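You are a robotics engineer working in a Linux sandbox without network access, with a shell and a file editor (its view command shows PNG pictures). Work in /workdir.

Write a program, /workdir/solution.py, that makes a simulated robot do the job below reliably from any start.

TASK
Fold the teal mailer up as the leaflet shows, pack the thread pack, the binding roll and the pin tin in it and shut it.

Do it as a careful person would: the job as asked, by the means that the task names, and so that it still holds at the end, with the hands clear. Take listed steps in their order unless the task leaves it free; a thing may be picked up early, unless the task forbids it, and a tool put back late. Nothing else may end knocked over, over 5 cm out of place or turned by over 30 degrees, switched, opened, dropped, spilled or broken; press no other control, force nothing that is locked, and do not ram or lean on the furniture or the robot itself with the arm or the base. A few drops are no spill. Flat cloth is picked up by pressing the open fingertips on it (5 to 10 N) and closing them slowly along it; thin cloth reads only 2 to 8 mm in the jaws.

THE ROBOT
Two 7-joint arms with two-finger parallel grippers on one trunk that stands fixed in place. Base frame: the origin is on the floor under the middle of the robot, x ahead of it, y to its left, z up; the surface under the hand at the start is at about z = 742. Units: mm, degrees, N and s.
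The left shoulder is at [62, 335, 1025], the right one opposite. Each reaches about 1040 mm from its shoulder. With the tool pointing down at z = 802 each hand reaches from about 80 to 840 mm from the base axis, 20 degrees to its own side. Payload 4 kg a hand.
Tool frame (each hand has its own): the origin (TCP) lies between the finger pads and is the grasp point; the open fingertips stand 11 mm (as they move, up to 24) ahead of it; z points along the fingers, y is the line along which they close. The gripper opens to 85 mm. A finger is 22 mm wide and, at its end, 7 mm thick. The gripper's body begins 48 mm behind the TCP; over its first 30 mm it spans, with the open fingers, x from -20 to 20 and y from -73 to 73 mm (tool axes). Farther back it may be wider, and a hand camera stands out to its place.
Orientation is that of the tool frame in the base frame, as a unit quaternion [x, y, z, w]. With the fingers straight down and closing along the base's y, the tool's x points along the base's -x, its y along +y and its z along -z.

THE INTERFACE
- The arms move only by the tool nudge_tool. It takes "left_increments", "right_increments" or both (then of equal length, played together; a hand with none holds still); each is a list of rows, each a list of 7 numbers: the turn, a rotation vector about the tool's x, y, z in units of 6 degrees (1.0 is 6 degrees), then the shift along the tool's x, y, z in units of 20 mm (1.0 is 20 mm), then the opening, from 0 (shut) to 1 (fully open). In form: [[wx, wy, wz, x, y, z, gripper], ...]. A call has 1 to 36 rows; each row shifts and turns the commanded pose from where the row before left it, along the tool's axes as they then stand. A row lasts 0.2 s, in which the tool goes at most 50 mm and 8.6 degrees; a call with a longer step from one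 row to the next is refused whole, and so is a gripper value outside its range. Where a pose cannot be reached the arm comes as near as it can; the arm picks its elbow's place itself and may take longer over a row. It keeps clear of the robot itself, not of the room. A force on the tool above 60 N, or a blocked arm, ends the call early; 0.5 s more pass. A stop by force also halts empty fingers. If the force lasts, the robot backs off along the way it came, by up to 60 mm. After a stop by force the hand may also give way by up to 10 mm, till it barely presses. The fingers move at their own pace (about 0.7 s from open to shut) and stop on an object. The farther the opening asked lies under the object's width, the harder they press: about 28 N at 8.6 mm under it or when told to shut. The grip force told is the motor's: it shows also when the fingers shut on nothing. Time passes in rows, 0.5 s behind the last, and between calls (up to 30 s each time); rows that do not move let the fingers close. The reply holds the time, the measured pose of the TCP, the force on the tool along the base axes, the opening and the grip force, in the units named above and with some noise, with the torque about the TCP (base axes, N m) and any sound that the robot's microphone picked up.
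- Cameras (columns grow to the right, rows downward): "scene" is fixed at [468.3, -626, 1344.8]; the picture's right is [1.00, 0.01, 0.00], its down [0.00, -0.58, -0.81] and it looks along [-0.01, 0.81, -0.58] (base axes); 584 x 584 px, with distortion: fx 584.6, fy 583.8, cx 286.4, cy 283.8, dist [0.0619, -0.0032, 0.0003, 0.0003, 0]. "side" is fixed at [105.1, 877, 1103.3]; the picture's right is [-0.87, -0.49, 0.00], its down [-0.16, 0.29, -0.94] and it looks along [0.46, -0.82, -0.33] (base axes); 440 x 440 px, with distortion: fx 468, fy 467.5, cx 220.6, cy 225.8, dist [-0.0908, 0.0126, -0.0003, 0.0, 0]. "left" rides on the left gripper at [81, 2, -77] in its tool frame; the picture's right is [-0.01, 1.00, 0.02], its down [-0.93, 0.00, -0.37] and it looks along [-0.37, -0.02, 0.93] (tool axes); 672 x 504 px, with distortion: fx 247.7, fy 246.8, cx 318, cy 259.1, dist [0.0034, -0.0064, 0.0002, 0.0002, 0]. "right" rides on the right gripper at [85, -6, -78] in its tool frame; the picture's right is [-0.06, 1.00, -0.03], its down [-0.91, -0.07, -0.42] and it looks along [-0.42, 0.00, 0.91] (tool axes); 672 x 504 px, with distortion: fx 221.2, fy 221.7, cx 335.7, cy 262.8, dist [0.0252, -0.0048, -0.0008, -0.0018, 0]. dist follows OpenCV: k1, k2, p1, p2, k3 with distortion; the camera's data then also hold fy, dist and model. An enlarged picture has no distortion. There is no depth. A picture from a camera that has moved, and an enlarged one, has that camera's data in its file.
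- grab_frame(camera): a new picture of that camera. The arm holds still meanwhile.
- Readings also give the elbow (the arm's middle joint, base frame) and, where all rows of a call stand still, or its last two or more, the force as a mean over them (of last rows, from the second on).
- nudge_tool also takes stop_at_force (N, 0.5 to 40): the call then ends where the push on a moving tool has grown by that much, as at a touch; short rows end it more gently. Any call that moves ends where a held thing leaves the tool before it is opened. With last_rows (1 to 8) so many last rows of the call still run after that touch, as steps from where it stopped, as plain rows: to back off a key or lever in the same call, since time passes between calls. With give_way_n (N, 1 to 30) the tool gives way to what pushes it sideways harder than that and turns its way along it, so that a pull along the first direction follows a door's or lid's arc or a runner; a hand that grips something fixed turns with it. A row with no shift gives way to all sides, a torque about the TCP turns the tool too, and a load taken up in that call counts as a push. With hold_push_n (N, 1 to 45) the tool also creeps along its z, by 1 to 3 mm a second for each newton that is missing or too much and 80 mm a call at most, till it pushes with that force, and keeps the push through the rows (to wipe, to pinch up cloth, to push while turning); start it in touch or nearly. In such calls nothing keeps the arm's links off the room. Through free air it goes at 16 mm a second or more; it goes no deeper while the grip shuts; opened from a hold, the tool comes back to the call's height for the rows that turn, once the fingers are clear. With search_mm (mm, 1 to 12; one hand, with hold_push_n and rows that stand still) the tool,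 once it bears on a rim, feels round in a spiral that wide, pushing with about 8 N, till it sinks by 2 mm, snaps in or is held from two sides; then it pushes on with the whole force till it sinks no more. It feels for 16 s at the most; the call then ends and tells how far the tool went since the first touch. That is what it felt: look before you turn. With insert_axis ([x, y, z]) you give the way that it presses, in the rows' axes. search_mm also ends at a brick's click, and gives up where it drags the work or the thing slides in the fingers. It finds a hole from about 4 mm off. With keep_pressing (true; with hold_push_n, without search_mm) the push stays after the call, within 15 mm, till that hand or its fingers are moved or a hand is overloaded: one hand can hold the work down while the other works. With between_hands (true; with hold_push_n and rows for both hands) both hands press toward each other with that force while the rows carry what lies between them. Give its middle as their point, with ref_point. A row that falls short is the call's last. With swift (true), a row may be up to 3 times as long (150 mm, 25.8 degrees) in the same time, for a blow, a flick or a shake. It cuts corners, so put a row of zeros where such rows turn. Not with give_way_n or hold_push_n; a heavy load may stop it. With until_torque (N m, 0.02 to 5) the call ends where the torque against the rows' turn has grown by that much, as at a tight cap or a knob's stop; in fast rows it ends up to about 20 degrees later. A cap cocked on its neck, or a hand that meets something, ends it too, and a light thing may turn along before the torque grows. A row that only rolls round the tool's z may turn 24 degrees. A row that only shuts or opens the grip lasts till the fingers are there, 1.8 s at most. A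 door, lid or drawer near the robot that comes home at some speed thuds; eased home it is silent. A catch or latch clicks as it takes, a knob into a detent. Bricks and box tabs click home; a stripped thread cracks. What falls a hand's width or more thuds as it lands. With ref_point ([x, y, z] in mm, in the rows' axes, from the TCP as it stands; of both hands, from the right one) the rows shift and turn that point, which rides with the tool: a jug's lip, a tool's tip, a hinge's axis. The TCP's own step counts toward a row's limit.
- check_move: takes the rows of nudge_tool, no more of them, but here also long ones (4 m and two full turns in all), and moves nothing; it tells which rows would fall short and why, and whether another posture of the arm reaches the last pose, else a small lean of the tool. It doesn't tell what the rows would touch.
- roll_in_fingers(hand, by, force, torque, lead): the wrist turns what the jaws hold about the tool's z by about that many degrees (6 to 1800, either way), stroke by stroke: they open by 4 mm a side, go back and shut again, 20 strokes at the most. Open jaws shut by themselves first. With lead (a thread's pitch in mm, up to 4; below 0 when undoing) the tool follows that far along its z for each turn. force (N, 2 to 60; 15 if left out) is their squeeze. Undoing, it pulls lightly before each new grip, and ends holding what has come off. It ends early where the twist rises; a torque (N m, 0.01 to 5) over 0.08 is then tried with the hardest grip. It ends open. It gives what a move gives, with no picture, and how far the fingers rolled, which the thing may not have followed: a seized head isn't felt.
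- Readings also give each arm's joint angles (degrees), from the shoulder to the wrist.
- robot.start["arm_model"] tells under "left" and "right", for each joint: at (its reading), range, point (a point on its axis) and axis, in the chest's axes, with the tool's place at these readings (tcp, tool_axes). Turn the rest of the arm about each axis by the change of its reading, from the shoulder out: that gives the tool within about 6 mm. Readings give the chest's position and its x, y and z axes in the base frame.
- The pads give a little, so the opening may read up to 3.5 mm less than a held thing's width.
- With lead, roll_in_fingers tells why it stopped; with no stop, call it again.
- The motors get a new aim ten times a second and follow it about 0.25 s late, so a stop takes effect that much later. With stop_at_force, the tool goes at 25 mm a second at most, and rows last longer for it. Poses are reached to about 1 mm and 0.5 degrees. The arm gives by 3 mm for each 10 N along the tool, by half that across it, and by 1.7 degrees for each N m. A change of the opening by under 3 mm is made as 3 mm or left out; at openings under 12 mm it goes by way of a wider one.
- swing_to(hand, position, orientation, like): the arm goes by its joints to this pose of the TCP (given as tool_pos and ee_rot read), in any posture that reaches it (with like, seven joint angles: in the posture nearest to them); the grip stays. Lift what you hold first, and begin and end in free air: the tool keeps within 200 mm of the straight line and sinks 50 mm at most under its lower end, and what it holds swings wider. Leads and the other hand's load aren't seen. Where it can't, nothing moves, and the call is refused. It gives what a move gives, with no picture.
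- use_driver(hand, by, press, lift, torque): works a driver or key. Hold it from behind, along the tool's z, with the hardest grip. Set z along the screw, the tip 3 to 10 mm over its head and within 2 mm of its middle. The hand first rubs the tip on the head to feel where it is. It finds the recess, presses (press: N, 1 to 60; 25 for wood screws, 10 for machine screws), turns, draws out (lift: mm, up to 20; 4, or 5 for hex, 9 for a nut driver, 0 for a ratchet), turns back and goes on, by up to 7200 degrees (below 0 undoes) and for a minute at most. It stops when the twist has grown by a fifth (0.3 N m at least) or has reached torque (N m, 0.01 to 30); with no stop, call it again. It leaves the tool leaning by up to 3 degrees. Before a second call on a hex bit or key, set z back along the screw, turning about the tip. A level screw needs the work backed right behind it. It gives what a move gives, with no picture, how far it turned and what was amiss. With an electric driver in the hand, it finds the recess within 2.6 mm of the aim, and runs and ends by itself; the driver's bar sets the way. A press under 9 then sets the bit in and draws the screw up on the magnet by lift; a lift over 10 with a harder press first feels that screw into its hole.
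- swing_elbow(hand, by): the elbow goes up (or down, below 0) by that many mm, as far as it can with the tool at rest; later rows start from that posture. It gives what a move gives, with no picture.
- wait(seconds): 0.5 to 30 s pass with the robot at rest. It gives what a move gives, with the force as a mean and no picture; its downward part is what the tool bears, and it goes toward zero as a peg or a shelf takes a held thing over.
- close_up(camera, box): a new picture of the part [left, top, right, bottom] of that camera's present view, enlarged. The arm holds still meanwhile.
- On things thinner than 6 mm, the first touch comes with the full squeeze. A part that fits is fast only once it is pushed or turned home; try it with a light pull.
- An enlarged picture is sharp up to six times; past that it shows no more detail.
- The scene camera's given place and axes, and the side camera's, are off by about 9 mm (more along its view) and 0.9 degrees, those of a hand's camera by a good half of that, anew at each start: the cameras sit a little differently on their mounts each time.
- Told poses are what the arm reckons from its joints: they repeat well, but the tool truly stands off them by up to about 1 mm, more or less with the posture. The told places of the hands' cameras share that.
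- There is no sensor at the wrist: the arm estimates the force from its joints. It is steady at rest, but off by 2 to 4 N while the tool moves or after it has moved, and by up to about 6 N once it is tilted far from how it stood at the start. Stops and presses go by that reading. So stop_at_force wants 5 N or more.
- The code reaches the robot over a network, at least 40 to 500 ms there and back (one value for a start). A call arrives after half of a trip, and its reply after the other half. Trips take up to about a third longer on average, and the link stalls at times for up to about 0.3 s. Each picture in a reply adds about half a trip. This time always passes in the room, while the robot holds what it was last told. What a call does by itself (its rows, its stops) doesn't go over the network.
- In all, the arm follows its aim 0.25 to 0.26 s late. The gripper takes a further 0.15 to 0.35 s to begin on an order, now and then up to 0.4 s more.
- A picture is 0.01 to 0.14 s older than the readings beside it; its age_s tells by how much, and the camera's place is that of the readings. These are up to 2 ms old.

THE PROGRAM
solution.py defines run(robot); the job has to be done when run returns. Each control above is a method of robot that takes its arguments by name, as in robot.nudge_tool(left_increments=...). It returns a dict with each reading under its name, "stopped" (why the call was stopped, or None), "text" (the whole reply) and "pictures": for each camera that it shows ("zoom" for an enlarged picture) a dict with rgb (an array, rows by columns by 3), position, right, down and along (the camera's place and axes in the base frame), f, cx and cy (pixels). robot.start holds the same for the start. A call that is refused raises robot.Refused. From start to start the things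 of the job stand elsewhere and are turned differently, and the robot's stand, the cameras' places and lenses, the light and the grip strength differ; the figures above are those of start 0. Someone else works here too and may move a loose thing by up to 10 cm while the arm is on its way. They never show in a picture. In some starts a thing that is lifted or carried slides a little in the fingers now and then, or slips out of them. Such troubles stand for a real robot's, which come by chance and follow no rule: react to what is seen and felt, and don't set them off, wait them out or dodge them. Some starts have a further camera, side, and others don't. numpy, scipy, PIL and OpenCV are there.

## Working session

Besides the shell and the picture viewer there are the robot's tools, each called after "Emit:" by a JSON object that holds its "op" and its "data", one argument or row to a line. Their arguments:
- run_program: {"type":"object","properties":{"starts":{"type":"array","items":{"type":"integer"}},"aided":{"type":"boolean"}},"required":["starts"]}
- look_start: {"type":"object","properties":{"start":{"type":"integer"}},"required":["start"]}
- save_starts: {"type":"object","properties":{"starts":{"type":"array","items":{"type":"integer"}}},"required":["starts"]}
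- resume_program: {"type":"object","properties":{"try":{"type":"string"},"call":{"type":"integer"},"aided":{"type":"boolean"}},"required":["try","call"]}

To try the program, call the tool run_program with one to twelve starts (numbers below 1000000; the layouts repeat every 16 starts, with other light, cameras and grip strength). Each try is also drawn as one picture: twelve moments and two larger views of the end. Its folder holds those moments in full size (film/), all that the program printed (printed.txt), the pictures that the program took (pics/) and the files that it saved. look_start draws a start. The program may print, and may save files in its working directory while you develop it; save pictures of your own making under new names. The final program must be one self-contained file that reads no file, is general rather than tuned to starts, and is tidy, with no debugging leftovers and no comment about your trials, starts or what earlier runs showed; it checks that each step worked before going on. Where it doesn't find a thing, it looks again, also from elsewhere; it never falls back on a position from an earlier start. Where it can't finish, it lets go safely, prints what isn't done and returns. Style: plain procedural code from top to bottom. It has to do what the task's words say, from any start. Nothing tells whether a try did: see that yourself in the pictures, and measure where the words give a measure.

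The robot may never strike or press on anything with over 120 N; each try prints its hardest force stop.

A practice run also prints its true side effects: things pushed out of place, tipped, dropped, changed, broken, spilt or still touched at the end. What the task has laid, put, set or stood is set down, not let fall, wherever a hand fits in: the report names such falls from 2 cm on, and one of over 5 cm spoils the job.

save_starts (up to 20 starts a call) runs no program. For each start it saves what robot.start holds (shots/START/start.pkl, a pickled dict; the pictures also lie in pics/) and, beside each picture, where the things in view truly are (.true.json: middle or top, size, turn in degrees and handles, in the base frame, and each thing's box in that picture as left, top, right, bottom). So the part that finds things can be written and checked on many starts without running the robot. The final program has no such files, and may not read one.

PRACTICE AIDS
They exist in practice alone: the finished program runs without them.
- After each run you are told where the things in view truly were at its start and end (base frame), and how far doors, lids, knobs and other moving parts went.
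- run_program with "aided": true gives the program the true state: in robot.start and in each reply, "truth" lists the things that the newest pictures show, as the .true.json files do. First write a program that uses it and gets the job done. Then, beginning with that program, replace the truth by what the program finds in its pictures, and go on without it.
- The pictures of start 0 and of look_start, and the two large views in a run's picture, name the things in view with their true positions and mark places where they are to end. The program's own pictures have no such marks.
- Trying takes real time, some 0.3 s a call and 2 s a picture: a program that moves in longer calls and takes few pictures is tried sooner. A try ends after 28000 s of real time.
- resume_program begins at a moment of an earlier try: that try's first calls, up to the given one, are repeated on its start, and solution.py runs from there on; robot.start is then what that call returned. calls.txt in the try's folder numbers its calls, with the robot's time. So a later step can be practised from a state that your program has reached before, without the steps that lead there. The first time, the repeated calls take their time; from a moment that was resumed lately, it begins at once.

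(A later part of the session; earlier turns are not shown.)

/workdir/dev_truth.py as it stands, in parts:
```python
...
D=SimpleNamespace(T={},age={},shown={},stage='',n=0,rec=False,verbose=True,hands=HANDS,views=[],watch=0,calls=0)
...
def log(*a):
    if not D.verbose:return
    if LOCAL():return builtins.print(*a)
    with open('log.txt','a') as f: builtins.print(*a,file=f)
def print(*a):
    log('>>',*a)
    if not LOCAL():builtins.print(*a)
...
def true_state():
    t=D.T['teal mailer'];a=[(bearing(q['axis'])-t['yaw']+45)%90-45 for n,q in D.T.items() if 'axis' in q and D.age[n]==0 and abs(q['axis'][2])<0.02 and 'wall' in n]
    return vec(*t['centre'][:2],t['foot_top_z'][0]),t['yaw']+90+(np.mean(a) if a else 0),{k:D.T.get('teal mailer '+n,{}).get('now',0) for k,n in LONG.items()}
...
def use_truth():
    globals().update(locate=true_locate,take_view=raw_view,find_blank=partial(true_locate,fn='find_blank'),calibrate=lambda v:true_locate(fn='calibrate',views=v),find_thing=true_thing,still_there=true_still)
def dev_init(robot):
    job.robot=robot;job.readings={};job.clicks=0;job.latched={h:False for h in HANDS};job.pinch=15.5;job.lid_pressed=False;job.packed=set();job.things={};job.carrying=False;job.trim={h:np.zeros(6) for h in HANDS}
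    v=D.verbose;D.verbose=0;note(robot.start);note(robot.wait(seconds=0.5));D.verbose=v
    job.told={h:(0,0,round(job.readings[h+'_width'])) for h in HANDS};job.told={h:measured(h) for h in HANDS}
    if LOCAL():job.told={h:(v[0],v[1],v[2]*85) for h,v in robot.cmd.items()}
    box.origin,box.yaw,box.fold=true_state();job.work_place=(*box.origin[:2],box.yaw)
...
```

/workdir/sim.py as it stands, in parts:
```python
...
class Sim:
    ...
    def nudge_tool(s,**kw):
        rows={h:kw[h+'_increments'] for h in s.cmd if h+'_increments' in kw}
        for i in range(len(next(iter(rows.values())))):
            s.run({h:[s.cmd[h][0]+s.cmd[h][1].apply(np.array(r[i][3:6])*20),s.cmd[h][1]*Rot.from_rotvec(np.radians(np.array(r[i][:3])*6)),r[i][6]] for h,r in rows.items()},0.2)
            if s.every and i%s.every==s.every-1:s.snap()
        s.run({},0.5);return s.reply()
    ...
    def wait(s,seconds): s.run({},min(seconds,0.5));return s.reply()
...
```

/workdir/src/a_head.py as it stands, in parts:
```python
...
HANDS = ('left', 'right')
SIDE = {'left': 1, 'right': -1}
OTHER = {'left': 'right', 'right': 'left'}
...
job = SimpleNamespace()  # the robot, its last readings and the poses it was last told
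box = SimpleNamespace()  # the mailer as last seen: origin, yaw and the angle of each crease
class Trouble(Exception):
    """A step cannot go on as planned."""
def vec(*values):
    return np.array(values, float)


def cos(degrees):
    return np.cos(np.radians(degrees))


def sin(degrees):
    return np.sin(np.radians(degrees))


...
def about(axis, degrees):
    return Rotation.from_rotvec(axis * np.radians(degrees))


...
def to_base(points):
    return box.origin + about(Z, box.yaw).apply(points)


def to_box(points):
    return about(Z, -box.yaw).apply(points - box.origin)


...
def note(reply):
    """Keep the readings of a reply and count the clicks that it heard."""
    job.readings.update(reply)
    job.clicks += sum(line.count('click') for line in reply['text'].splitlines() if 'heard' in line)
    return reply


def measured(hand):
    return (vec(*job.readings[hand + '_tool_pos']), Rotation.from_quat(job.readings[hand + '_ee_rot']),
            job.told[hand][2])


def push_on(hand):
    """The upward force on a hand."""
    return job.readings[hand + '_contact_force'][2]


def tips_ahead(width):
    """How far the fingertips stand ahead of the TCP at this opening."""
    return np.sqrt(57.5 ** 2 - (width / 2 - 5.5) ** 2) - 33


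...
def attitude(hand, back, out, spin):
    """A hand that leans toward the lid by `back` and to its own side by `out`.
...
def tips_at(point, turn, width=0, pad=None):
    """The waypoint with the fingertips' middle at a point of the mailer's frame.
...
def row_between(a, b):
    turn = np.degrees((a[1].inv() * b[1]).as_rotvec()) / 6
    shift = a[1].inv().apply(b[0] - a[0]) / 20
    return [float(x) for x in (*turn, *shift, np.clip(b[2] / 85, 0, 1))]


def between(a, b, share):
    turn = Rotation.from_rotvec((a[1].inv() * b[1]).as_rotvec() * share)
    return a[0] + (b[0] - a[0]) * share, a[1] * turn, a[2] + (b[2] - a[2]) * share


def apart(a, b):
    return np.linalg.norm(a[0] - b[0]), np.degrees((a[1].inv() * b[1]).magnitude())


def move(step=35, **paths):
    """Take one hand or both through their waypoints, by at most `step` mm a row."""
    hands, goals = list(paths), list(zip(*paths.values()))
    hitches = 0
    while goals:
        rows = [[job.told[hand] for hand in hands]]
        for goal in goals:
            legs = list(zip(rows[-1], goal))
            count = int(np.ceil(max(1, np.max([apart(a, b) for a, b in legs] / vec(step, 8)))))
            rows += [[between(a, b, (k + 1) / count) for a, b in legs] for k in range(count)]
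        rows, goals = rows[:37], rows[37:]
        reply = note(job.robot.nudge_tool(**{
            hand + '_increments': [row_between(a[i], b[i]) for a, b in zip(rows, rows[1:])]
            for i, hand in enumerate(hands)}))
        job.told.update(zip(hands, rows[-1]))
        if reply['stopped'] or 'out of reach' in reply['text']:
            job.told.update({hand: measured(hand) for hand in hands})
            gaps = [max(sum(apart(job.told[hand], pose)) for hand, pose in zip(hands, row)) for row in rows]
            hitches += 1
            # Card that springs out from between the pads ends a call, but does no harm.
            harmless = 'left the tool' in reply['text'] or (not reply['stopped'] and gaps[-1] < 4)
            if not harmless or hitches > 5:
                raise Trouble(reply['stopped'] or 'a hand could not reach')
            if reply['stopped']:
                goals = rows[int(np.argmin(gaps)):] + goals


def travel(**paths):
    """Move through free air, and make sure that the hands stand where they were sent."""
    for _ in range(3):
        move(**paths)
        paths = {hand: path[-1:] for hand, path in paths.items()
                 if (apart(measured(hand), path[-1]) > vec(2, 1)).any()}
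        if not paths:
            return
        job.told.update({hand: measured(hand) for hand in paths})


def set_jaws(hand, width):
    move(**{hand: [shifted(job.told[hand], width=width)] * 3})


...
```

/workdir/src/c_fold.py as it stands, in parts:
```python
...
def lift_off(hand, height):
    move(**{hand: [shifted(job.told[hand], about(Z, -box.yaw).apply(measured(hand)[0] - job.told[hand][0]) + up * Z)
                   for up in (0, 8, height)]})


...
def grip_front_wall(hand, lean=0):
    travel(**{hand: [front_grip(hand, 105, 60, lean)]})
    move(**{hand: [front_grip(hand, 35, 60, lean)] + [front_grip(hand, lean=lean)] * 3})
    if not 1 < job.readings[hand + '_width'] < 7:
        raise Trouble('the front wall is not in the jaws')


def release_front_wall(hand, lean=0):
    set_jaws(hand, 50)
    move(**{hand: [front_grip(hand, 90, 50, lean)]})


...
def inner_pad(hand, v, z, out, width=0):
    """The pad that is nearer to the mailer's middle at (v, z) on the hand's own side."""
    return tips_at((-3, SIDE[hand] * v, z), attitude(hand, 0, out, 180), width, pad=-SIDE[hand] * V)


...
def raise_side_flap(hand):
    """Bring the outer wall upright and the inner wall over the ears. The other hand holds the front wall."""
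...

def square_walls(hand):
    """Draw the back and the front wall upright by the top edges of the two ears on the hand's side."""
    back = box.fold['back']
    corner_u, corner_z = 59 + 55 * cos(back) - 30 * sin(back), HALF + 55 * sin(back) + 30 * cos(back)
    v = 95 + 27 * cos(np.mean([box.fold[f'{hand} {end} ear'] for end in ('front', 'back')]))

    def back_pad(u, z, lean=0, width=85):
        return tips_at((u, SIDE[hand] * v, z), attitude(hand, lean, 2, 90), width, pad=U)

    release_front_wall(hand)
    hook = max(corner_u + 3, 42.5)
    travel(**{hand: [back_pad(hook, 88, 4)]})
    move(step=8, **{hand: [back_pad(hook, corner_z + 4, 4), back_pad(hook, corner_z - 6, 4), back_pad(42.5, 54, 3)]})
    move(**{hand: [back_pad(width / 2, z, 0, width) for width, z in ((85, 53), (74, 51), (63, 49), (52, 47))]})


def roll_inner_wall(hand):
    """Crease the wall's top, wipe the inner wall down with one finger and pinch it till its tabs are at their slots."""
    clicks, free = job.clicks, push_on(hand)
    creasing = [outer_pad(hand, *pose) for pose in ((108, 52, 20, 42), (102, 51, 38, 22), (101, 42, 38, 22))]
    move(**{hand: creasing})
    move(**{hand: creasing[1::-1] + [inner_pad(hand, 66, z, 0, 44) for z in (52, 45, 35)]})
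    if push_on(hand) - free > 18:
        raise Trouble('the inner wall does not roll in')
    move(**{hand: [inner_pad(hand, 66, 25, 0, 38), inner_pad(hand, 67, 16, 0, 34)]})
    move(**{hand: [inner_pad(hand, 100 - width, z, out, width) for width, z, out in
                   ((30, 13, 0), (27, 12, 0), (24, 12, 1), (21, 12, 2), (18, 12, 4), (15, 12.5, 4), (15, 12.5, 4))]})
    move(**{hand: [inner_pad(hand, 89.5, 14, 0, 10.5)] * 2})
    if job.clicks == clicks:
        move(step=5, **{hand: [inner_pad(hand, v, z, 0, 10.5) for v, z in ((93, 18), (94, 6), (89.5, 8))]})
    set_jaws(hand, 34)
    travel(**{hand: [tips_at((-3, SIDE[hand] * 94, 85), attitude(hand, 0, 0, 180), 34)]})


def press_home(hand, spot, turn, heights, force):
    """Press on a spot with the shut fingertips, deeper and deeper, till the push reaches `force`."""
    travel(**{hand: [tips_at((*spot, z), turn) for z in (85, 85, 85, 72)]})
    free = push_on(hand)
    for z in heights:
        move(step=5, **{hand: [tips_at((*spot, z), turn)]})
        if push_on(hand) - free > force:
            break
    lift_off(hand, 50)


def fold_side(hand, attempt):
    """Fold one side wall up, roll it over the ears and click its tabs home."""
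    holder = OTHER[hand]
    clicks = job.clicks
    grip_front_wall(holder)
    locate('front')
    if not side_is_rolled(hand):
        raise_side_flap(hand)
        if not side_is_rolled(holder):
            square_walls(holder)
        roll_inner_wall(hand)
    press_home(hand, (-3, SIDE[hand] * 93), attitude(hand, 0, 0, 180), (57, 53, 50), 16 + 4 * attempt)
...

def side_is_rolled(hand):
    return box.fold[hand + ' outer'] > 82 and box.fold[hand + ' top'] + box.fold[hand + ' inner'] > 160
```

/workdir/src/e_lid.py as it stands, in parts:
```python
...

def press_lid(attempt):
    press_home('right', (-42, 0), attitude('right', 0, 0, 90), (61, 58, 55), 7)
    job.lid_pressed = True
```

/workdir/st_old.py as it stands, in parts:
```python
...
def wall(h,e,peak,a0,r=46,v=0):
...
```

```bash
cd /workdir && python3 - <<'E'
p='src/a_head.py';s=open(p).read()
a=s.index("def move(step=35");b=s.index("def travel(")
s=s[:a]+'''def move(step=35, **paths):
    """Take one hand or both through their waypoints, by at most `step` mm a row."""
    goals = [{**job.told, **dict(zip(paths, poses))} for poses in zip(*paths.values())]
    hands, hitches = list(paths), 0
    while goals:
        rows = [dict(job.told)]
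        for goal in goals:
            last = rows[-1]
            count = int(np.ceil(max(1, np.max([apart(last[hand], goal[hand]) for hand in HANDS] / vec(step, 8)))))
            rows += [{hand: between(last[hand], goal[hand], (k + 1) / count) for hand in HANDS} for k in range(count)]
        rows, goals = rows[:37], rows[37:]
        reply = note(job.robot.nudge_tool(**{
            hand + '_increments': [row_between(a[hand], b[hand]) for a, b in zip(rows, rows[1:])] for hand in hands}))
        job.told.update(rows[-1])
        if reply['stopped'] or 'out of reach' in reply['text']:
            hands = HANDS if reply['stopped'] else hands  # a stop also slackens the hand that holds the work
            job.told.update({hand: measured(hand) for hand in hands})
            gaps = [max(sum(apart(job.told[hand], row[hand])) for hand in paths) for row in rows]
            hitches += 1
            # Card that springs out from between the pads ends a call, but does no harm.
            harmless = 'left the tool' in reply['text'] or (not reply['stopped'] and gaps[-1] < 4)
            if not harmless or hitches > 5:
                raise Trouble(reply['stopped'] or 'a hand could not reach')
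            if reply['stopped']:
                goals = rows[int(np.argmin(gaps)):] + goals


'''+s[b:]
open(p,'w').write(s)
p='src/c_fold.py';s=open(p).read()
a=s.index("def square_walls(");b=s.index("def roll_inner_wall(")
s=s[:a]+'''def square_walls(hand):
    """Draw the front and the back wall upright by the top edges of the two ears on the hand's side."""
    v = 95 + 27 * cos(np.mean([box.fold[f'{hand} {end} ear'] for end in ('front', 'back')]))

    def on_ears(u, z, width):
        return tips_at((u, SIDE[hand] * v, z), attitude(hand, 0, 2, 90), width)

    release_front_wall(hand)
    first = np.clip(72 - box.fold['back'], 0, 8)
    travel(**{hand: [on_ears(first, 88, 85)]})
    move(**{hand: [on_ears(first, 69, 85), on_ears(first, 55, 85)]})
    move(**{hand: [on_ears(*pose) for pose in np.linspace((first, 55, 85), (0, 41, 24), 7)[1:]]})


'''+s[b:]
open(p,'w').write(s)
E
./loc2 nH 'do("right side")' | grep -E "square|roll" | cut -c1-200 | head -4; ./mk "use_truth();dev_init(robot);fold_side('right',0)";  W=130 ./lg "031_start53" | awk '/== raise_back_wall 0/{p=1} /== raise_back_wall 2/{p=0} p'; echo;  W=130 ./lg "031_start29" | awk '/== raise_back_wall 0/{p=1} /== fold_ears/{p=0} p'; ./lg '031*' '^==' | awk '{printf "%s %s%s ", $2,$3,($4~/^[0-9]/?$4:"")} /^#/{print ""}' | sed 's/fold_//g;s/_wall//g'
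```

```text
square_walls t179 l[-1,92,61] f[-3,-0,12] w85 | B=77 ri=17
square_walls t181 l[-4,92,55] f[-7,0,29] w24 | F=91 B=83 lw=4 rbe=99 rt=66 x=435 yaw=9
roll_inner_w t182 r[-4,-92,55] f[-2,-0,12] w23 | B=81 rbe=101 rt=78 x=430 y=218
roll_inner_w t185 r[-3,-88,36] f[-0,1,2] w44 | B=88 lfe=93 rbe=91 rt=103 ri=29
== raise_back_wall 0 call 64
grip_front_w t132 r[-63,-45,36] f[-0,-0,0] w3 | F=82
raise_back_w t141 r[-64,-51,52] f[1,-0,-2] w3 | ro=2 rt=3 ri=2 tilt=8
raise_back_w t144 r[-64,-46,42] f[0,-1,-0] w3 | lw=3 tilt=3
set_jaws t146 r[-64,-47,45] f[0,-0,-1] w50 | F=74
travel t152 r[-12,-19,19] f[-1,1,1] w85 | B=4 lw=6 x=508
press_down t155 r[-7,-21,8] f[-3,-9,21] w85 | B=6 lid=2 lw=10 x=513 y=269 yaw=-8 tilt=0
raise_back_w t160 l[12,114,113] f[0,-0,2] w51 | B=13 y=274
raise_back_w t163 l[154,99,70] f[-1,1,-1] w51 | lid=-1 lw=29
lift_off t165 r[-7,-20,105] f[-0,1,-2] w85 | y=272 tilt=13
travel t169 r[-20,-190,109] f[1,1,-1] w85 | F=86
travel t171 r[1,-191,17] f[1,-0,-1] w85 | F=74 ro=-0 rt=0 ri=0 tilt=1
travel t172 r[0,-190,19] f[1,1,-2] w85 | F=78 tilt=5
press_down t174 r[1,-188,9] f[-4,-10,25] w86 | F=73 lw=27 tilt=0
raise_back_w t179 l[-45,122,72] f[-1,0,6] w51 | F=71
lift_off t186 r[1,-189,110] f[1,-0,-2] w85 | F=84 yaw=-6 tilt=13
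travel t188 | F=71
== raise_back_wall 1 call 93
travel t197 l[170,137,52] f[-1,0,1] w51 | F=84
raise_back_w t198 l[174,98,44] f[0,2,0] w51 | x=507 y=268 yaw=-10
travel t202 r[-12,-19,20] f[1,0,-0] w85 | F=71 B=15 tilt=0
press_down t206 r[-8,-21,7] f[-1,-8,18] w84 | x=509 y=278
raise_back_w t214 l[155,97,69] f[-0,1,3] w51 | B=10 lw=32
lift_off t216 r[-8,-22,107] f[0,-1,-3] w85 | B=14 x=511 y=276 tilt=12
travel t219 r[-20,-191,110] f[2,-0,-1] w85 | F=83
travel t221 r[1,-191,19] f[0,0,0] w85 | F=73 x=509 tilt=3
press_down t223 r[-1,-188,6] f[-5,-6,22] w86 | F=71 lw=28 x=512 y=278 tilt=0
lift_off t235 r[0,-187,106] f[-0,-1,-3] w85 | F=82 x=514 tilt=12
travel t238 | F=70

== raise_back_wall 0 call 69
grip_front_w t116 r[-64,-45,36] f[1,-2,2] w3 | F=82 y=275
raise_back_w t123 r[-64,-50,52] f[-1,-0,3] w3 | ro=3 x=422 y=273 tilt=8
raise_back_w t125 r[-64,-45,41] f[-2,-0,2] w3 | lw=3 ro=1 tilt=3
set_jaws t127 r[-64,-46,44] f[-2,-1,1] w50 | F=75
travel t132 r[-12,-19,18] f[-1,1,2] w85 | B=3 lw=5 x=420
press_down t134 r[-9,-22,11] f[-5,-11,26] w86 | B=6 lid=2 lw=10 x=422 y=276 tilt=0
raise_back_w t138 l[14,117,113] f[1,3,0] w52 | B=82 lw=67 x=417 y=286
raise_back_w t142 l[153,102,69] f[-1,1,2] w51 | B=31 lid=0 lw=34 x=421
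lift_off t143 r[-7,-19,105] f[-1,-0,1] w85 | y=283
press_down t150 r[1,-189,8] f[-4,-12,27] w86 |
raise_back_w t156 l[-44,122,69] f[1,0,1] w52 | B=125 lw=53 x=419 y=285
raise_back_w t160 l[105,174,108] f[-0,-2,1] w51 | B=57 lw=34
== fold_back_wall 0 call 96
press_down t172 r[1,-189,9] f[-2,-11,26] w86 | x=421
locate t174 r[0,-190,9] f[-3,-10,26] w86 |
fold_back_wa t182 l[32,40,28] f[6,1,32] w0 | B=141 lbe=-6 rbe=-6 x=419 y=287
fold_back_wa t187 l[179,215,109] f[-2,-1,2] w0 | B=69 lbe=-1 rbe=-1
031_start19  
start_front 0 front 0 raise_back 0 back 0 slide_mailer 0 ears left0 ears left1 ears right0 side right0 side right1 side right2 side right3 031_start29  
start_front 0 front 0 raise_back 0 back 0 ears left0 ears left1 ears right0 ears right1 side right0 side right1 side right2 side right3 031_start32  
start_front 0 front 0 raise_back 0 back 0 slide_mailer 0 ears left0 ears left1 ears right0 ears right1 side right0 side right1 side right2 side right3 031_start46  
start_front 0 front 0 raise_back 0 back 0 slide_mailer 0 ears left0 ears left1 ears right0 side right0 side right1 side right2 side right3 031_start53  
start_front 0 front 0 raise_back 0 raise_back 1 raise_back 2 raise_back 3 031_start56  
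start_front 0 front 0 raise_back 0 slide_mailer 0 back 0 ears left0 ears left1 ears right0 side right0 side right1 side right2 side right3 
```

Emit:
{"op": "resume_program", "data": {
  "try": "031_start19",
  "call": 170,
  "aided": true
}}

```text
start 19: the program ran to its end; ended at 341 s after 29 calls; force stops 0; side effects: kit right side is still touched; kit right inner is still touched; picture: runs/032_start19/film.png
truly, at the start (base frame, mm): teal mailer middle [364.0, 142.0, 748.0], turned -98.0 degrees; thread pack middle [386.0, -296.0, 763.0], turned 17.0 degrees; teal mailer inside top [368.0, 141.0, 749.0], turned -98.0 degrees; binding roll middle [375.0, -198.0, 766.0], turned -148.0 degrees; pin tin middle [390.0, -376.0, 760.0], turned -9.0 degrees; teal mailer back wall middle [452.0, 129.0, 748.0], turned to -0.0 degrees (shut 90.0, open 0.0); teal mailer lid middle [538.0, 117.0, 748.0], turned to -0.0 degrees (shut 90.0, open 0.0); order tray middle [396.0, -271.0, 752.0], turned 2.0 degrees; teal mailer left back ear middle [468.0, 249.0, 748.0], turned to 0.0 degrees (shut 90.0, open 0.0); teal mailer right back ear middle [434.0, 10.0, 748.0], turned to 0.0 degrees (shut 90.0, open 0.0); teal mailer left lid wing middle [555.0, 225.0, 748.0], turned to 0.0 degrees (shut 90.0, open 0.0); teal mailer left outer wall middle [382.0, 268.0, 748.0], turned to -0.0 degrees (shut 90.0, open 0.0); teal mailer right lid wing middle [524.0, 9.0, 748.0], turned to 0.0 degrees (shut 90.0, open 0.0); teal mailer right outer wall middle [346.0, 15.0, 748.0], turned to -0.0 degrees (shut 90.0, open 0.0); teal mailer front wall middle [277.0, 154.0, 748.0], turned to 0.0 degrees (shut 90.0, open 0.0); teal mailer left wall top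 middle [387.0, 301.0, 748.0], turned to 0.0 degrees (shut 90.0, open 0.0)
truly, at the end (base frame, mm): teal mailer middle [431.0, 208.0, 776.0], turned -78.0 degrees; thread pack middle [386.0, -296.0, 763.0], turned 17.0 degrees; teal mailer inside top [435.0, 209.0, 777.0], turned -78.0 degrees; binding roll middle [375.0, -198.0, 766.0], turned -148.0 degrees; pin tin middle [390.0, -376.0, 760.0], turned -9.0 degrees; teal mailer right wall top middle [447.0, 129.0, 856.0], turned to 41.6 degrees (shut 90.0, open 0.0); teal mailer right inner wall middle [447.0, 131.0, 829.0], turned to 127.1 degrees (shut 90.0, open 0.0); teal mailer right outer wall middle [449.0, 120.0, 826.0], turned to 90.4 degrees (shut 90.0, open 0.0); teal mailer right front ear middle [416.0, 116.0, 824.0], turned to 90.0 degrees (shut 90.0, open 0.0); teal mailer right back ear middle [482.0, 130.0, 825.0], turned to 90.0 degrees (shut 90.0, open 0.0); teal mailer left lid wing middle [467.0, 349.0, 867.0], turned to 13.6 degrees (shut 90.0, open 0.0); teal mailer right lid wing middle [514.0, 142.0, 913.0], turned to 1.1 degrees (shut 90.0, open 0.0); teal mailer left front ear middle [376.0, 304.0, 782.0], turned to 76.2 degrees (shut 90.0, open 0.0); teal mailer left back ear middle [444.0, 317.0, 783.0], turned to 77.6 degrees (shut 90.0, open 0.0); teal mailer left outer wall middle [405.0, 331.0, 752.0], turned to 7.0 degrees (shut 90.0, open 0.0); teal mailer lid middle [493.0, 246.0, 889.0], turned to -1.5 degrees (shut 90.0, open 0.0)
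truly, parts that move: teal mailer back wall turns from 90 (shut) to 0 (open) degrees: -0 at the start, -0.1 to 141.5 on the way, 60.7 at the end; teal mailer lid turns from 90 (shut) to 0 (open) degrees: -0 at the start, -1.5 to 7.8 on the way, -1.5 at the end; teal mailer left back ear turns from 90 (shut) to 0 (open) degrees: 0 at the start, -6.5 to 165.8 on the way, 77.6 at the end; teal mailer right back ear turns from 90 (shut) to 0 (open) degrees: 0 at the start, -6.5 to 164.4 on the way, 90 at the end; teal mailer left lid wing turns from 90 (shut) to 0 (open) degrees: 0 at the start, 0 to 41.9 on the way, 13.6 at the end; teal mailer left outer wall turns from 90 (shut) to 0 (open) degrees: -0 at the start, -0 to 14.1 on the way, 7 at the end; teal mailer right lid wing turns from 90 (shut) to 0 (open) degrees: 0 at the start, 0 to 1.2 on the way, 1.1 at the end; teal mailer right outer wall turns from 90 (shut) to 0 (open) degrees: -0 at the start, -0 to 91 on the way, 90.4 at the end
```

```bash
cd /workdir && W=130 ./lg '032*' | head -20
```

```text
# 032_start19
travel t296 l[-58,46,107] f[0,0,-1] w60 | F=73 B=61 lfe=85 lbe=88 lw=19 rfe=85 rbe=84 x=426 y=219 yaw=12
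grip_front_w t298 l[-59,45,38] f[0,-2,0] w3 | F=90
raise_side_f t304 l[-59,52,48] f[3,-2,0] w3 | lo=12 y=222 tilt=12
raise_side_f t306 l[-60,45,38] f[-0,1,5] w3 | lo=1 ro=18 rt=8 ri=7 tilt=0
raise_side_f t310 r[-2,-86,72] f[1,-2,5] w45 | rfe=90 rbe=98 ro=90 rt=48 ri=28
set_jaws t312 l[-59,44,40] f[1,-0,0] w50 | F=81 ri=31
square_walls t316 l[11,96,61] f[4,0,13] w86 | B=63 rfe=94 rbe=100
square_walls t318 l[-0,97,43] f[2,-1,6] w26 | F=91 B=86 lw=12 rfe=90 rbe=90 rt=54
   ! ['stopped in row 7 (right hand): the held thing left the tool; the commanded pose is now the measured one']
roll_inner_w t322 r[-3,-92,51] f[2,-2,4] w21 | ro=86 rt=90 ri=25
roll_inner_w t324 r[-4,-88,36] f[1,1,3] w46 | ro=90 rt=96 ri=40
roll_inner_w t326 r[-3,-84,15] f[2,1,1] w35 | ri=57
roll_inner_w t328 r[-3,-93,12] f[1,3,3] w11 | rt=70 ri=109
roll_inner_w t331 r[-2,-98,7] f[1,-5,3] w11 | lfe=79 lbe=83 y=217
set_jaws t333 r[-4,-94,7] f[1,1,-1] w34 | rt=67 ri=96
travel t334 r[-3,-94,83] f[1,-2,0] w34 | lfe=75 lbe=80 lo=8 rbe=88 ro=80 rt=53 ri=61 x=429 y=212 tilt=8
travel t336 r[-2,-95,71] f[1,-5,1] w9 | lfe=78 lbe=83 lo=4 rbe=90 ro=90 ri=122 y=216 tilt=4
press_home t337 r[-3,-94,57] f[1,-5,3] w9 | lfe=82 lbe=86 lo=1 rt=58 ri=120 y=221 tilt=0
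press_home t338 r[-3,-94,57] f[-1,-7,10] w9 |
```

```bash
cd /workdir && cat > x1.py <<'E'
def P(tag,h='right'):
    note(job.robot.wait(seconds=0.5));R=job.readings;o,y,f=true_state();t,i=f[h+' top'],f[h+' inner']
    log(f"{tag}: o{f[h+' outer']:.1f} t{t:.1f} sum{t+i:.1f} F{f['front']:.0f} B{f['back']:.0f} w{R[h+'_width']:.1f} f{about(Z,-box.yaw).apply(R[h+'_contact_force']).round().astype(int)} hold{push_on(OTHER[h]):.0f} dv{to_box(o)[1]:.1f} tilt{D.T['teal mailer'].get('tilt',0):.0f}")
def pre(robot,h='right'):
    global rep
    use_truth();dev_init(robot);rep=lambda *a:None
    grip_front_wall(OTHER[h]);locate();raise_side_flap(h);square_walls(OTHER[h]);P('sq')
    move(**{h:[inner_pad(h,66,z,0,44) for z in (52,45,35)]+[inner_pad(h,66,25,0,38),inner_pad(h,67,16,0,34)]});P('in')
    move(**{h:[inner_pad(h,100-w,z,o,w) for w,z,o in((30,13,0),(27,12,0),(24,12,1),(21,12,2),(18,12,4))]});P(18)
def X(robot):
    h='right';pre(robot)
    move(right=[inner_pad(h,85,12.5,4,15)]*2);P(15)
    move(right=[inner_pad(h,89.5,14,0,10.5)]*2);P(10.5)
    G=lambda z,o,w:tips_at((-3,-94.6-18*sin(-o),z),attitude(h,0,o,180),w)
    move(right=[G(16,0,0)]*3);P('shut')
    for o in(-5,-10,-15,-20):move(right=[G(16,o,0)]);P(o)
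    move(right=[G(16,-20,30)]*3);P('open')
    move(right=[G(16,0,34)]*2);P('open')
E
./mk "X(robot)" x1.py
```

```text
(no output)
```

Emit:
{"op": "resume_program", "data": {
  "try": "031_start19",
  "call": 170,
  "aided": true
}}

```text
start 19: the program ran to its end; ended at 350 s after 38 calls; force stops 0; side effects: kit left front ear is still touched; kit left dust is still touched; kit left back ear is still touched; picture: runs/033_start19/film.png
truly, at the start (base frame, mm): teal mailer middle [364.0, 142.0, 748.0], turned -98.0 degrees; thread pack middle [386.0, -296.0, 763.0], turned 17.0 degrees; teal mailer inside top [368.0, 141.0, 749.0], turned -98.0 degrees; binding roll middle [375.0, -198.0, 766.0], turned -148.0 degrees; pin tin middle [390.0, -376.0, 760.0], turned -9.0 degrees; teal mailer back wall middle [452.0, 129.0, 748.0], turned to -0.0 degrees (shut 90.0, open 0.0); teal mailer lid middle [538.0, 117.0, 748.0], turned to -0.0 degrees (shut 90.0, open 0.0); order tray middle [396.0, -271.0, 752.0], turned 2.0 degrees; teal mailer left back ear middle [468.0, 249.0, 748.0], turned to 0.0 degrees (shut 90.0, open 0.0); teal mailer right back ear middle [434.0, 10.0, 748.0], turned to 0.0 degrees (shut 90.0, open 0.0); teal mailer left lid wing middle [555.0, 225.0, 748.0], turned to 0.0 degrees (shut 90.0, open 0.0); teal mailer left outer wall middle [382.0, 268.0, 748.0], turned to -0.0 degrees (shut 90.0, open 0.0); teal mailer right lid wing middle [524.0, 9.0, 748.0], turned to 0.0 degrees (shut 90.0, open 0.0); teal mailer right outer wall middle [346.0, 15.0, 748.0], turned to -0.0 degrees (shut 90.0, open 0.0); teal mailer front wall middle [277.0, 154.0, 748.0], turned to 0.0 degrees (shut 90.0, open 0.0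); teal mailer left wall top middle [387.0, 301.0, 748.0], turned to 0.0 degrees (shut 90.0, open 0.0)
truly, at the end (base frame, mm): teal mailer middle [426.0, 223.0, 750.0], turned -78.0 degrees; thread pack middle [386.0, -296.0, 763.0], turned 17.0 degrees; teal mailer inside top [430.0, 224.0, 752.0], turned -78.0 degrees; binding roll middle [375.0, -198.0, 766.0], turned -148.0 degrees; pin tin middle [390.0, -376.0, 760.0], turned -9.0 degrees; teal mailer right outer wall middle [447.0, 127.0, 782.0], turned to 89.6 degrees (shut 90.0, open 0.0); teal mailer right inner wall middle [446.0, 134.0, 783.0], turned to 96.4 degrees (shut 90.0, open 0.0); teal mailer right front ear middle [415.0, 123.0, 780.0], turned to 89.5 degrees (shut 90.0, open 0.0); teal mailer right wall top middle [446.0, 131.0, 812.0], turned to 82.8 degrees (shut 90.0, open 0.0); teal mailer right back ear middle [480.0, 138.0, 782.0], turned to 89.5 degrees (shut 90.0, open 0.0); teal mailer left front ear middle [374.0, 311.0, 775.0], turned to 85.9 degrees (shut 90.0, open 0.0); teal mailer left back ear middle [440.0, 323.0, 778.0], turned to 91.1 degrees (shut 90.0, open 0.0); teal mailer left outer wall middle [399.0, 348.0, 748.0], turned to 1.4 degrees (shut 90.0, open 0.0); teal mailer left lid wing middle [464.0, 344.0, 865.0], turned to 13.1 degrees (shut 90.0, open 0.0); teal mailer left wall top middle [392.0, 380.0, 748.0], turned to 0.6 degrees (shut 90.0, open 0.0); teal mailer front wall middle [369.0, 211.0, 779.0], turned to 91.3 degrees (shut 90.0, open 0.0)
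truly, parts that move: teal mailer back wall turns from 90 (shut) to 0 (open) degrees: -0 at the start, -0 to 60.9 on the way, 60.9 at the end; teal mailer lid turns from 90 (shut) to 0 (open) degrees: -0 at the start, -1 to -0 on the way, -0.9 at the end; teal mailer left back ear turns from 90 (shut) to 0 (open) degrees: 0 at the start, 0 to 92.1 on the way, 91.1 at the end; teal mailer right back ear turns from 90 (shut) to 0 (open) degrees: 0 at the start, 0 to 99.6 on the way, 89.5 at the end; teal mailer left lid wing turns from 90 (shut) to 0 (open) degrees: 0 at the start, 0 to 18.9 on the way, 13.1 at the end; teal mailer left outer wall turns from 90 (shut) to 0 (open) degrees: -0 at the start, -0 to 11.4 on the way, 1.4 at the end; teal mailer right lid wing turns from 90 (shut) to 0 (open) degrees: 0 at the start, 0 to 1.1 on the way, 1.1 at the end; teal mailer right outer wall turns from 90 (shut) to 0 (open) degrees: -0 at the start, -0 to 91 on the way, 89.6 at the end
```

```bash
cd /workdir && W=130 ./lg '033*'
```

```text
# 033_start19
   ! ['stopped in row 6 (left hand): the held thing left the tool; the commanded pose is now the measured one']
sq: o90.4 t58.1 sum84.0 F90 B85 w44.1 f[ 2 -1  2] hold6 dv2.0 tilt0
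in: o89.8 t96.2 sum151.3 F90 B85 w34.4 f[0 0 1] hold6 dv2.0 tilt0
18: o89.1 t77.0 sum169.9 F90 B85 w18.1 f[2 2 2] hold6 dv0.8 tilt0
15: o89.2 t75.1 sum171.1 F91 B85 w17.3 f[1 3 1] hold6 dv0.8 tilt0
10.5: o89.9 t69.4 sum178.4 F91 B86 w10.8 f[1 0 0] hold7 dv-0.2 tilt0
shut: o90.0 t70.4 sum180.1 F91 B86 w9.1 f[ 1 -3 -2] hold7 dv0.8 tilt0
-5: o90.4 t72.3 sum180.1 F91 B86 w9.7 f[ 0 -3  2] hold6 dv0.8 tilt2
   ! ['heard: click, click']
-10: o90.4 t79.5 sum180.4 F91 B86 w12.0 f[ 0 -3  7] hold5 dv1.8 tilt3
-15: o90.4 t81.3 sum180.4 F91 B86 w15.2 f[ 0 -3  7] hold4 dv1.8 tilt3
-20: o90.4 t83.2 sum180.4 F91 B86 w18.8 f[ 1 -4  8] hold4 dv2.7 tilt3
open: o89.6 t82.8 sum179.2 F91 B87 w29.6 f[3 0 0] hold5 dv2.7 tilt1
open: o89.6 t82.8 sum179.2 F91 B87 w32.9 f[ 2 -1 -1] hold5 dv2.7 tilt1
```

```bash
cd /workdir
ls runs/033_start19 runs/033_start19/film; python3 -c "
import cv2,glob
f=sorted(glob.glob('runs/033_start19/film/*'));print([cv2.imread(x).shape for x in f[-3:]])
im=cv2.imread('runs/033_start19/film.png');print(im.shape)"
```

```text
runs/033_start19:
calls.txt
film
film.png
joints.txt
log.txt
printed.txt
solution.py

runs/033_start19/film:
00_292s.png
01_292s.png
02_307s.png
03_307s.png
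04_307s.png
05_324s.png
06_324s.png
07_342s.png
08_342s.png
09_342s.png
10_350s.png
11_350s.png
[(400, 640, 3), (400, 640, 3), (400, 640, 3)]
(1000, 1280, 3)
```

```bash
cd /workdir && cat >> x1.py <<'E'
def zoom(cam,p,r):
    q=job.robot.grab_frame(camera=cam)['pictures'][cam];d=to_base(vec(*p))-q['position'];z=d@q['along'];x=q['cx']+q['f']*(d@q['right'])/z;y=q['cy']+q['f']*(d@q['down'])/z;k=q['f']*r/z
    job.robot.close_up(camera=cam,box=[int(max(0,x-k)),int(max(0,y-k*.75)),int(min(x+k,q['rgb'].shape[1])),int(min(y+k*.75,q['rgb'].shape[0]))])
def X2(robot):
    global rep
    h='right';use_truth();dev_init(robot);rep=lambda *a:None
    grip_front_wall(OTHER[h]);locate();raise_side_flap(h);release_front_wall('left')
    E=lambda u,z,w:tips_at((u,96,z),attitude('left',0,2,90),w)
    T=lambda:to_box(measured('left')[0]+measured('left')[1].apply(Z*tips_ahead(job.readings['left_width']))).round(1)
    travel(left=[E(8,88,85)]);move(left=[E(8,69,85),E(8,55,85)]);P(f'{T()}')
    for u,z,w in((6,52,70),(4,49,55),(2,47,45),(1,47,38),(0,47,32),(0,47,26),(0,41,26),(0,35,26),(0,30,26)):
        move(left=[E(u,z,w)]*2);P(f'{u,z,w} {T()}')
    zoom('right',(0,95,45),70)
E
./mk "X2(robot)" x1.py
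```

```text
(no output)
```

Emit:
{"op": "resume_program", "data": {
  "try": "031_start19",
  "call": 170,
  "aided": true
}}

```text
start 19: the program ran to its end; ended at 343 s after 35 calls; force stops 0; side effects: kit right inner is still touched; kit left front ear is still touched; kit left dust is still touched; kit left back ear is still touched; picture: runs/034_start19/film.png
truly, at the start (base frame, mm): teal mailer middle [364.0, 142.0, 748.0], turned -98.0 degrees; thread pack middle [386.0, -296.0, 763.0], turned 17.0 degrees; teal mailer inside top [368.0, 141.0, 749.0], turned -98.0 degrees; binding roll middle [375.0, -198.0, 766.0], turned -148.0 degrees; pin tin middle [390.0, -376.0, 760.0], turned -9.0 degrees; teal mailer back wall middle [452.0, 129.0, 748.0], turned to -0.0 degrees (shut 90.0, open 0.0); teal mailer lid middle [538.0, 117.0, 748.0], turned to -0.0 degrees (shut 90.0, open 0.0); order tray middle [396.0, -271.0, 752.0], turned 2.0 degrees; teal mailer left back ear middle [468.0, 249.0, 748.0], turned to 0.0 degrees (shut 90.0, open 0.0); teal mailer right back ear middle [434.0, 10.0, 748.0], turned to 0.0 degrees (shut 90.0, open 0.0); teal mailer left lid wing middle [555.0, 225.0, 748.0], turned to 0.0 degrees (shut 90.0, open 0.0); teal mailer left outer wall middle [382.0, 268.0, 748.0], turned to -0.0 degrees (shut 90.0, open 0.0); teal mailer right lid wing middle [524.0, 9.0, 748.0], turned to 0.0 degrees (shut 90.0, open 0.0); teal mailer right outer wall middle [346.0, 15.0, 748.0], turned to -0.0 degrees (shut 90.0, open 0.0); teal mailer front wall middle [277.0, 154.0, 748.0], turned to 0.0 degrees (shut 90.0, open 0.0); teal mailer left wall top middle [387.0, 301.0, 748.0], turned to 0.0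 degrees (shut 90.0, open 0.0)
truly, at the end (base frame, mm): teal mailer middle [426.0, 222.0, 748.0], turned -78.0 degrees; thread pack middle [386.0, -296.0, 763.0], turned 17.0 degrees; teal mailer inside top [429.0, 223.0, 749.0], turned -78.0 degrees; binding roll middle [375.0, -198.0, 766.0], turned -148.0 degrees; pin tin middle [390.0, -376.0, 760.0], turned -9.0 degrees; teal mailer right wall top middle [446.0, 129.0, 809.0], turned to 56.6 degrees (shut 90.0, open 0.0); teal mailer right inner wall middle [439.0, 160.0, 813.0], turned to 27.4 degrees (shut 90.0, open 0.0); teal mailer left back ear middle [437.0, 322.0, 775.0], turned to 88.6 degrees (shut 90.0, open 0.0); teal mailer left front ear middle [374.0, 310.0, 775.0], turned to 84.0 degrees (shut 90.0, open 0.0); teal mailer right outer wall middle [446.0, 126.0, 778.0], turned to 90.4 degrees (shut 90.0, open 0.0); teal mailer right front ear middle [415.0, 122.0, 775.0], turned to 90.0 degrees (shut 90.0, open 0.0); teal mailer left outer wall middle [399.0, 347.0, 748.0], turned to -0.0 degrees (shut 90.0, open 0.0); teal mailer right back ear middle [477.0, 136.0, 775.0], turned to 90.0 degrees (shut 90.0, open 0.0); teal mailer right lid wing middle [512.0, 129.0, 865.0], turned to 1.1 degrees (shut 90.0, open 0.0); teal mailer left lid wing middle [466.0, 342.0, 865.0], turned to 2.7 degrees (shut 90.0, open 0.0); teal mailer left wall top middle [392.0, 379.0, 748.0], turned to 0.2 degrees (shut 90.0, open 0.0)
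truly, parts that move: teal mailer back wall turns from 90 (shut) to 0 (open) degrees: -0 at the start, -0 to 60.8 on the way, 60.8 at the end; teal mailer lid turns from 90 (shut) to 0 (open) degrees: -0 at the start, -1 to -0 on the way, -0.9 at the end; teal mailer left back ear turns from 90 (shut) to 0 (open) degrees: 0 at the start, 0 to 89 on the way, 88.6 at the end; teal mailer right back ear turns from 90 (shut) to 0 (open) degrees: 0 at the start, 0 to 101.3 on the way, 90 at the end; teal mailer left lid wing turns from 90 (shut) to 0 (open) degrees: 0 at the start, 0 to 18.9 on the way, 2.7 at the end; teal mailer left outer wall turns from 90 (shut) to 0 (open) degrees: -0 at the start, -0 to 11.5 on the way, -0 at the end; teal mailer right lid wing turns from 90 (shut) to 0 (open) degrees: 0 at the start, 0 to 1.1 on the way, 1.1 at the end; teal mailer right outer wall turns from 90 (shut) to 0 (open) degrees: -0 at the start, -0 to 91.8 on the way, 90.4 at the end
```

```bash
cd /workdir && W=130 ./lg '034*'; Q=1 ./last zoom 1 600
```

```text
# 034_start19
[11.2 95.3 61. ]: o91.8 t47.5 sum78.8 F81 B64 w44.5 f[ 1 -1  3] hold14 dv1.8 tilt0
(6, 52, 70) [ 6.9 95.2 56.5]: o91.2 t51.9 sum82.5 F85 B79 w44.1 f[2 0 1] hold10 dv1.8 tilt0
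   ! ['stopped in row 2 (left hand): the held thing left the tool; the commanded pose is now the measured one']
(4, 49, 55) [ 5.4 95.6 53.2]: o90.4 t55.2 sum84.2 F87 B85 w44.1 f[2 0 1] hold12 dv1.8 tilt0
(2, 47, 45) [ 3.5 95.5 49. ]: o90.4 t55.6 sum84.4 F92 B88 w44.1 f[1 0 1] hold9 dv1.8 tilt0
(1, 47, 38) [ 1.5 95.8 47.6]: o90.4 t55.8 sum84.4 F92 B87 w44.1 f[1 0 1] hold5 dv2.7 tilt0
(0, 47, 32) [ 0.1 95.5 46.8]: o90.4 t56.3 sum84.4 F91 B85 w44.1 f[1 0 1] hold5 dv2.7 tilt0
(0, 47, 26) [-0.6 96.2 47.1]: o90.4 t56.5 sum84.4 F88 B84 w44.1 f[1 0 1] hold3 dv2.7 tilt0
(0, 41, 26) [ 0.6 95.9 43. ]: o90.4 t56.5 sum84.2 F92 B87 w44.1 f[1 0 1] hold10 dv2.7 tilt0
(0, 35, 26) [ 0.8 95.9 40.4]: o90.4 t56.6 sum84.1 F92 B91 w44.1 f[2 1 1] hold17 dv2.7 tilt0
(0, 30, 26) [ 1.2 95.7 38.8]: o90.4 t56.6 sum84.0 F92 B91 w44.1 f[2 1 1] hold26 dv2.7 tilt0
/workdir/runs/034_start19
```

View /workdir/pics/a.jpg

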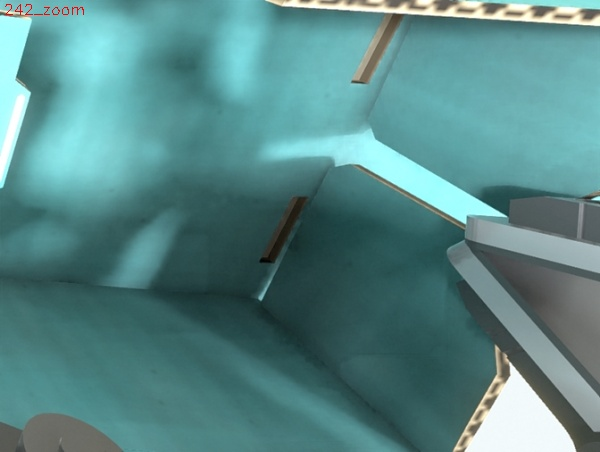

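```bash
cd /workdir && python3 - <<'E'
p='src/c_fold.py';s=open(p).read()
s=s.replace("np.linspace((first, 55, 85), (0, 41, 24), 7)[1:]","np.linspace((first, 55, 85), (0, 33, 26), 7)[1:]")
a=s.index("def roll_inner_wall(");b=s.index("def side_is_rolled(")
s=s[:a]+'''def roll_inner_wall(hand):
    """Wipe the inner wall down with one finger and draw its lower edge to the outer wall."""
    free = push_on(hand)
    move(**{hand: [inner_pad(hand, 66, z, 0, 44) for z in (52, 45, 35)]})
    if push_on(hand) - free > 18:
        raise Trouble('the inner wall does not roll in')
    move(**{hand: [inner_pad(hand, 66, 25, 0, 38), inner_pad(hand, 67, 16, 0, 34)]})
    move(**{hand: [inner_pad(hand, 100 - width, z, out, width) for width, z, out in
                   ((30, 13, 0), (27, 12, 0), (24, 12, 1), (21, 12, 2), (18, 12, 4), (15, 12.5, 4), (10.5, 14, 2))]})


def seat_tabs(hand, lean):
    """Pinch the double wall and lean the hand inward, so that the inner pad drags the tabs down into their slots."""
    def astride(inward, width, z=16):
        return tips_at((-3, SIDE[hand] * (94.6 + 18 * sin(inward)), z), attitude(hand, 0, -inward, 180), width)

    move(**{hand: [astride(0, 0)] * 3})
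    if not 6 < job.readings[hand + '_width'] < 13:
        raise Trouble('the inner wall does not close up')
    move(**{hand: [astride(inward, 0, 16 - inward / 5) for inward in np.linspace(0, lean, 7)]})
    set_jaws(hand, 36)
    move(**{hand: [astride(0, 36)]})
    travel(**{hand: [astride(0, 36, 90)]})


def fold_side(hand, attempt):
    """Fold one side wall up, roll it over the ears and click its tabs home."""
    holder = OTHER[hand]
    clicks = job.clicks
    grip_front_wall(holder)
    locate('front')
    if side_is_rolled(hand):
        travel(**{hand: [inner_pad(hand, 77, z, 0, 36) for z in (90, 16)]})
    else:
        raise_side_flap(hand)
        if not side_is_rolled(holder):
            square_walls(holder)
        roll_inner_wall(hand)
    seat_tabs(hand, 20 + 3 * attempt)
    job.latched[hand] = job.clicks > clicks or attempt > 1
    if job.told[holder][2] == 0:
        release_front_wall(holder)
    else:
        lift_off(holder, 60)


'''+s[b:]
open(p,'w').write(s)
p='src/e_lid.py';s=open(p).read()
a=s.index("def press_lid(")
s=s[:a]+'''def press_lid(attempt):
    """Press on the lid's front edge with the shut fingertips till it bears on the walls."""
    turn = attitude('right', 0, 0, 90)
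    travel(right=[tips_at((-42, 0, z), turn) for z in (100, 90, 80)])
    free = push_on('right')
    for z in (61, 58, 55):
        move(step=5, right=[tips_at((-42, 0, z), turn)])
        if push_on('right') - free > 7:
            break
    lift_off('right', 50)
    job.lid_pressed = True


'''
open(p,'w').write(s)
E
P='c=(504,264,741),yaw=-5,yl=1.1' ./loc2 - 'do("lift the front","fold the front");save("n5");D.verbose=1;raise_back_wall(0)' | cut -c1-200 | tail -22
```

```text
start_front_ t13 r[-93,-50,2] f[-22,-0,14] w52 |
start_front_ t17 r[-106,-50,73] f[0,0,0] w51 | F=24
== fold_front_wall 0 call 14
press_down t29 l[120,-25,7] f[4,2,28] w86 |
locate t29 l[120,-25,7] f[4,2,28] w86 |
   ! ['base/left front ear 168', 'base/right front ear 168', 'left front ear/left outer wall 14', 'right front ear/right outer wall 14']
fold_front_w t34 r[-3,-50,27] f[-9,-0,22] w35 | F=150 lfe=-31 rfe=-31
   ! ['base/left front ear 167', 'base/right front ear 167']
fold_front_w t37 r[-74,-50,92] f[0,0,0] w34 | F=82 lfe=-17 rfe=-17
grip_front_w t45 r[-64,-45,36] f[-0,-0,-0] w2 | y=262
raise_back_w t50 r[-64,-51,52] f[-0,0,-0] w2 | ro=3 y=260 tilt=8
raise_back_w t52 r[-64,-47,42] f[-0,-0,-0] w2 | lw=4 ro=1 tilt=2
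travel t58 r[-12,-20,18] f[0,0,2] w85 | B=6 lw=8 x=506
press_down t59 r[-11,-19,14] f[-1,1,40] w86 | lid=2 tilt=0
raise_back_w t64 l[14,114,113] f[1,0,1] w51 | F=79 B=92 lid=12 lw=17
raise_back_w t67 l[155,99,70] f[0,0,0] w51 | B=34 lid=-0 lw=10
lift_off t69 r[-11,-18,114] f[0,0,0] w85 | yaw=-7
press_down t75 r[0,-189,8] f[0,-5,30] w86 |
   ! ['base/left back ear 7', 'base/right back ear 7', 'left back ear/left outer wall 4', 'right back ear/right outer wall 3']
raise_back_w t80 l[-43,122,70] f[1,0,1] w51 | B=125 lid=14 lw=18 x=504
   ! ['base/left back ear 7', 'base/right back ear 7', 'left back ear/left outer wall 3', 'right back ear/right outer wall 3']
raise_back_w t84 l[105,171,107] f[0,0,0] w51 | B=57 lid=1 lw=10
```

```bash
cd /workdir && ls runs/031_start53/film; python3 -c "
import cv2,glob,numpy as np
f=sorted(glob.glob('runs/031_start53/film/*'))
cv2.imwrite('pics/a.jpg',np.vstack([np.hstack([cv2.imread(x)[60:340,120:540] for x in f[i:i+3]]) for i in (5,8)]))"
```

```text
00_0s.png
01_21s.png
02_43s.png
03_65s.png
04_83s.png
05_108s.png
06_129s.png
07_163s.png
08_197s.png
09_235s.png
10_302s.png
11_354s.png
```

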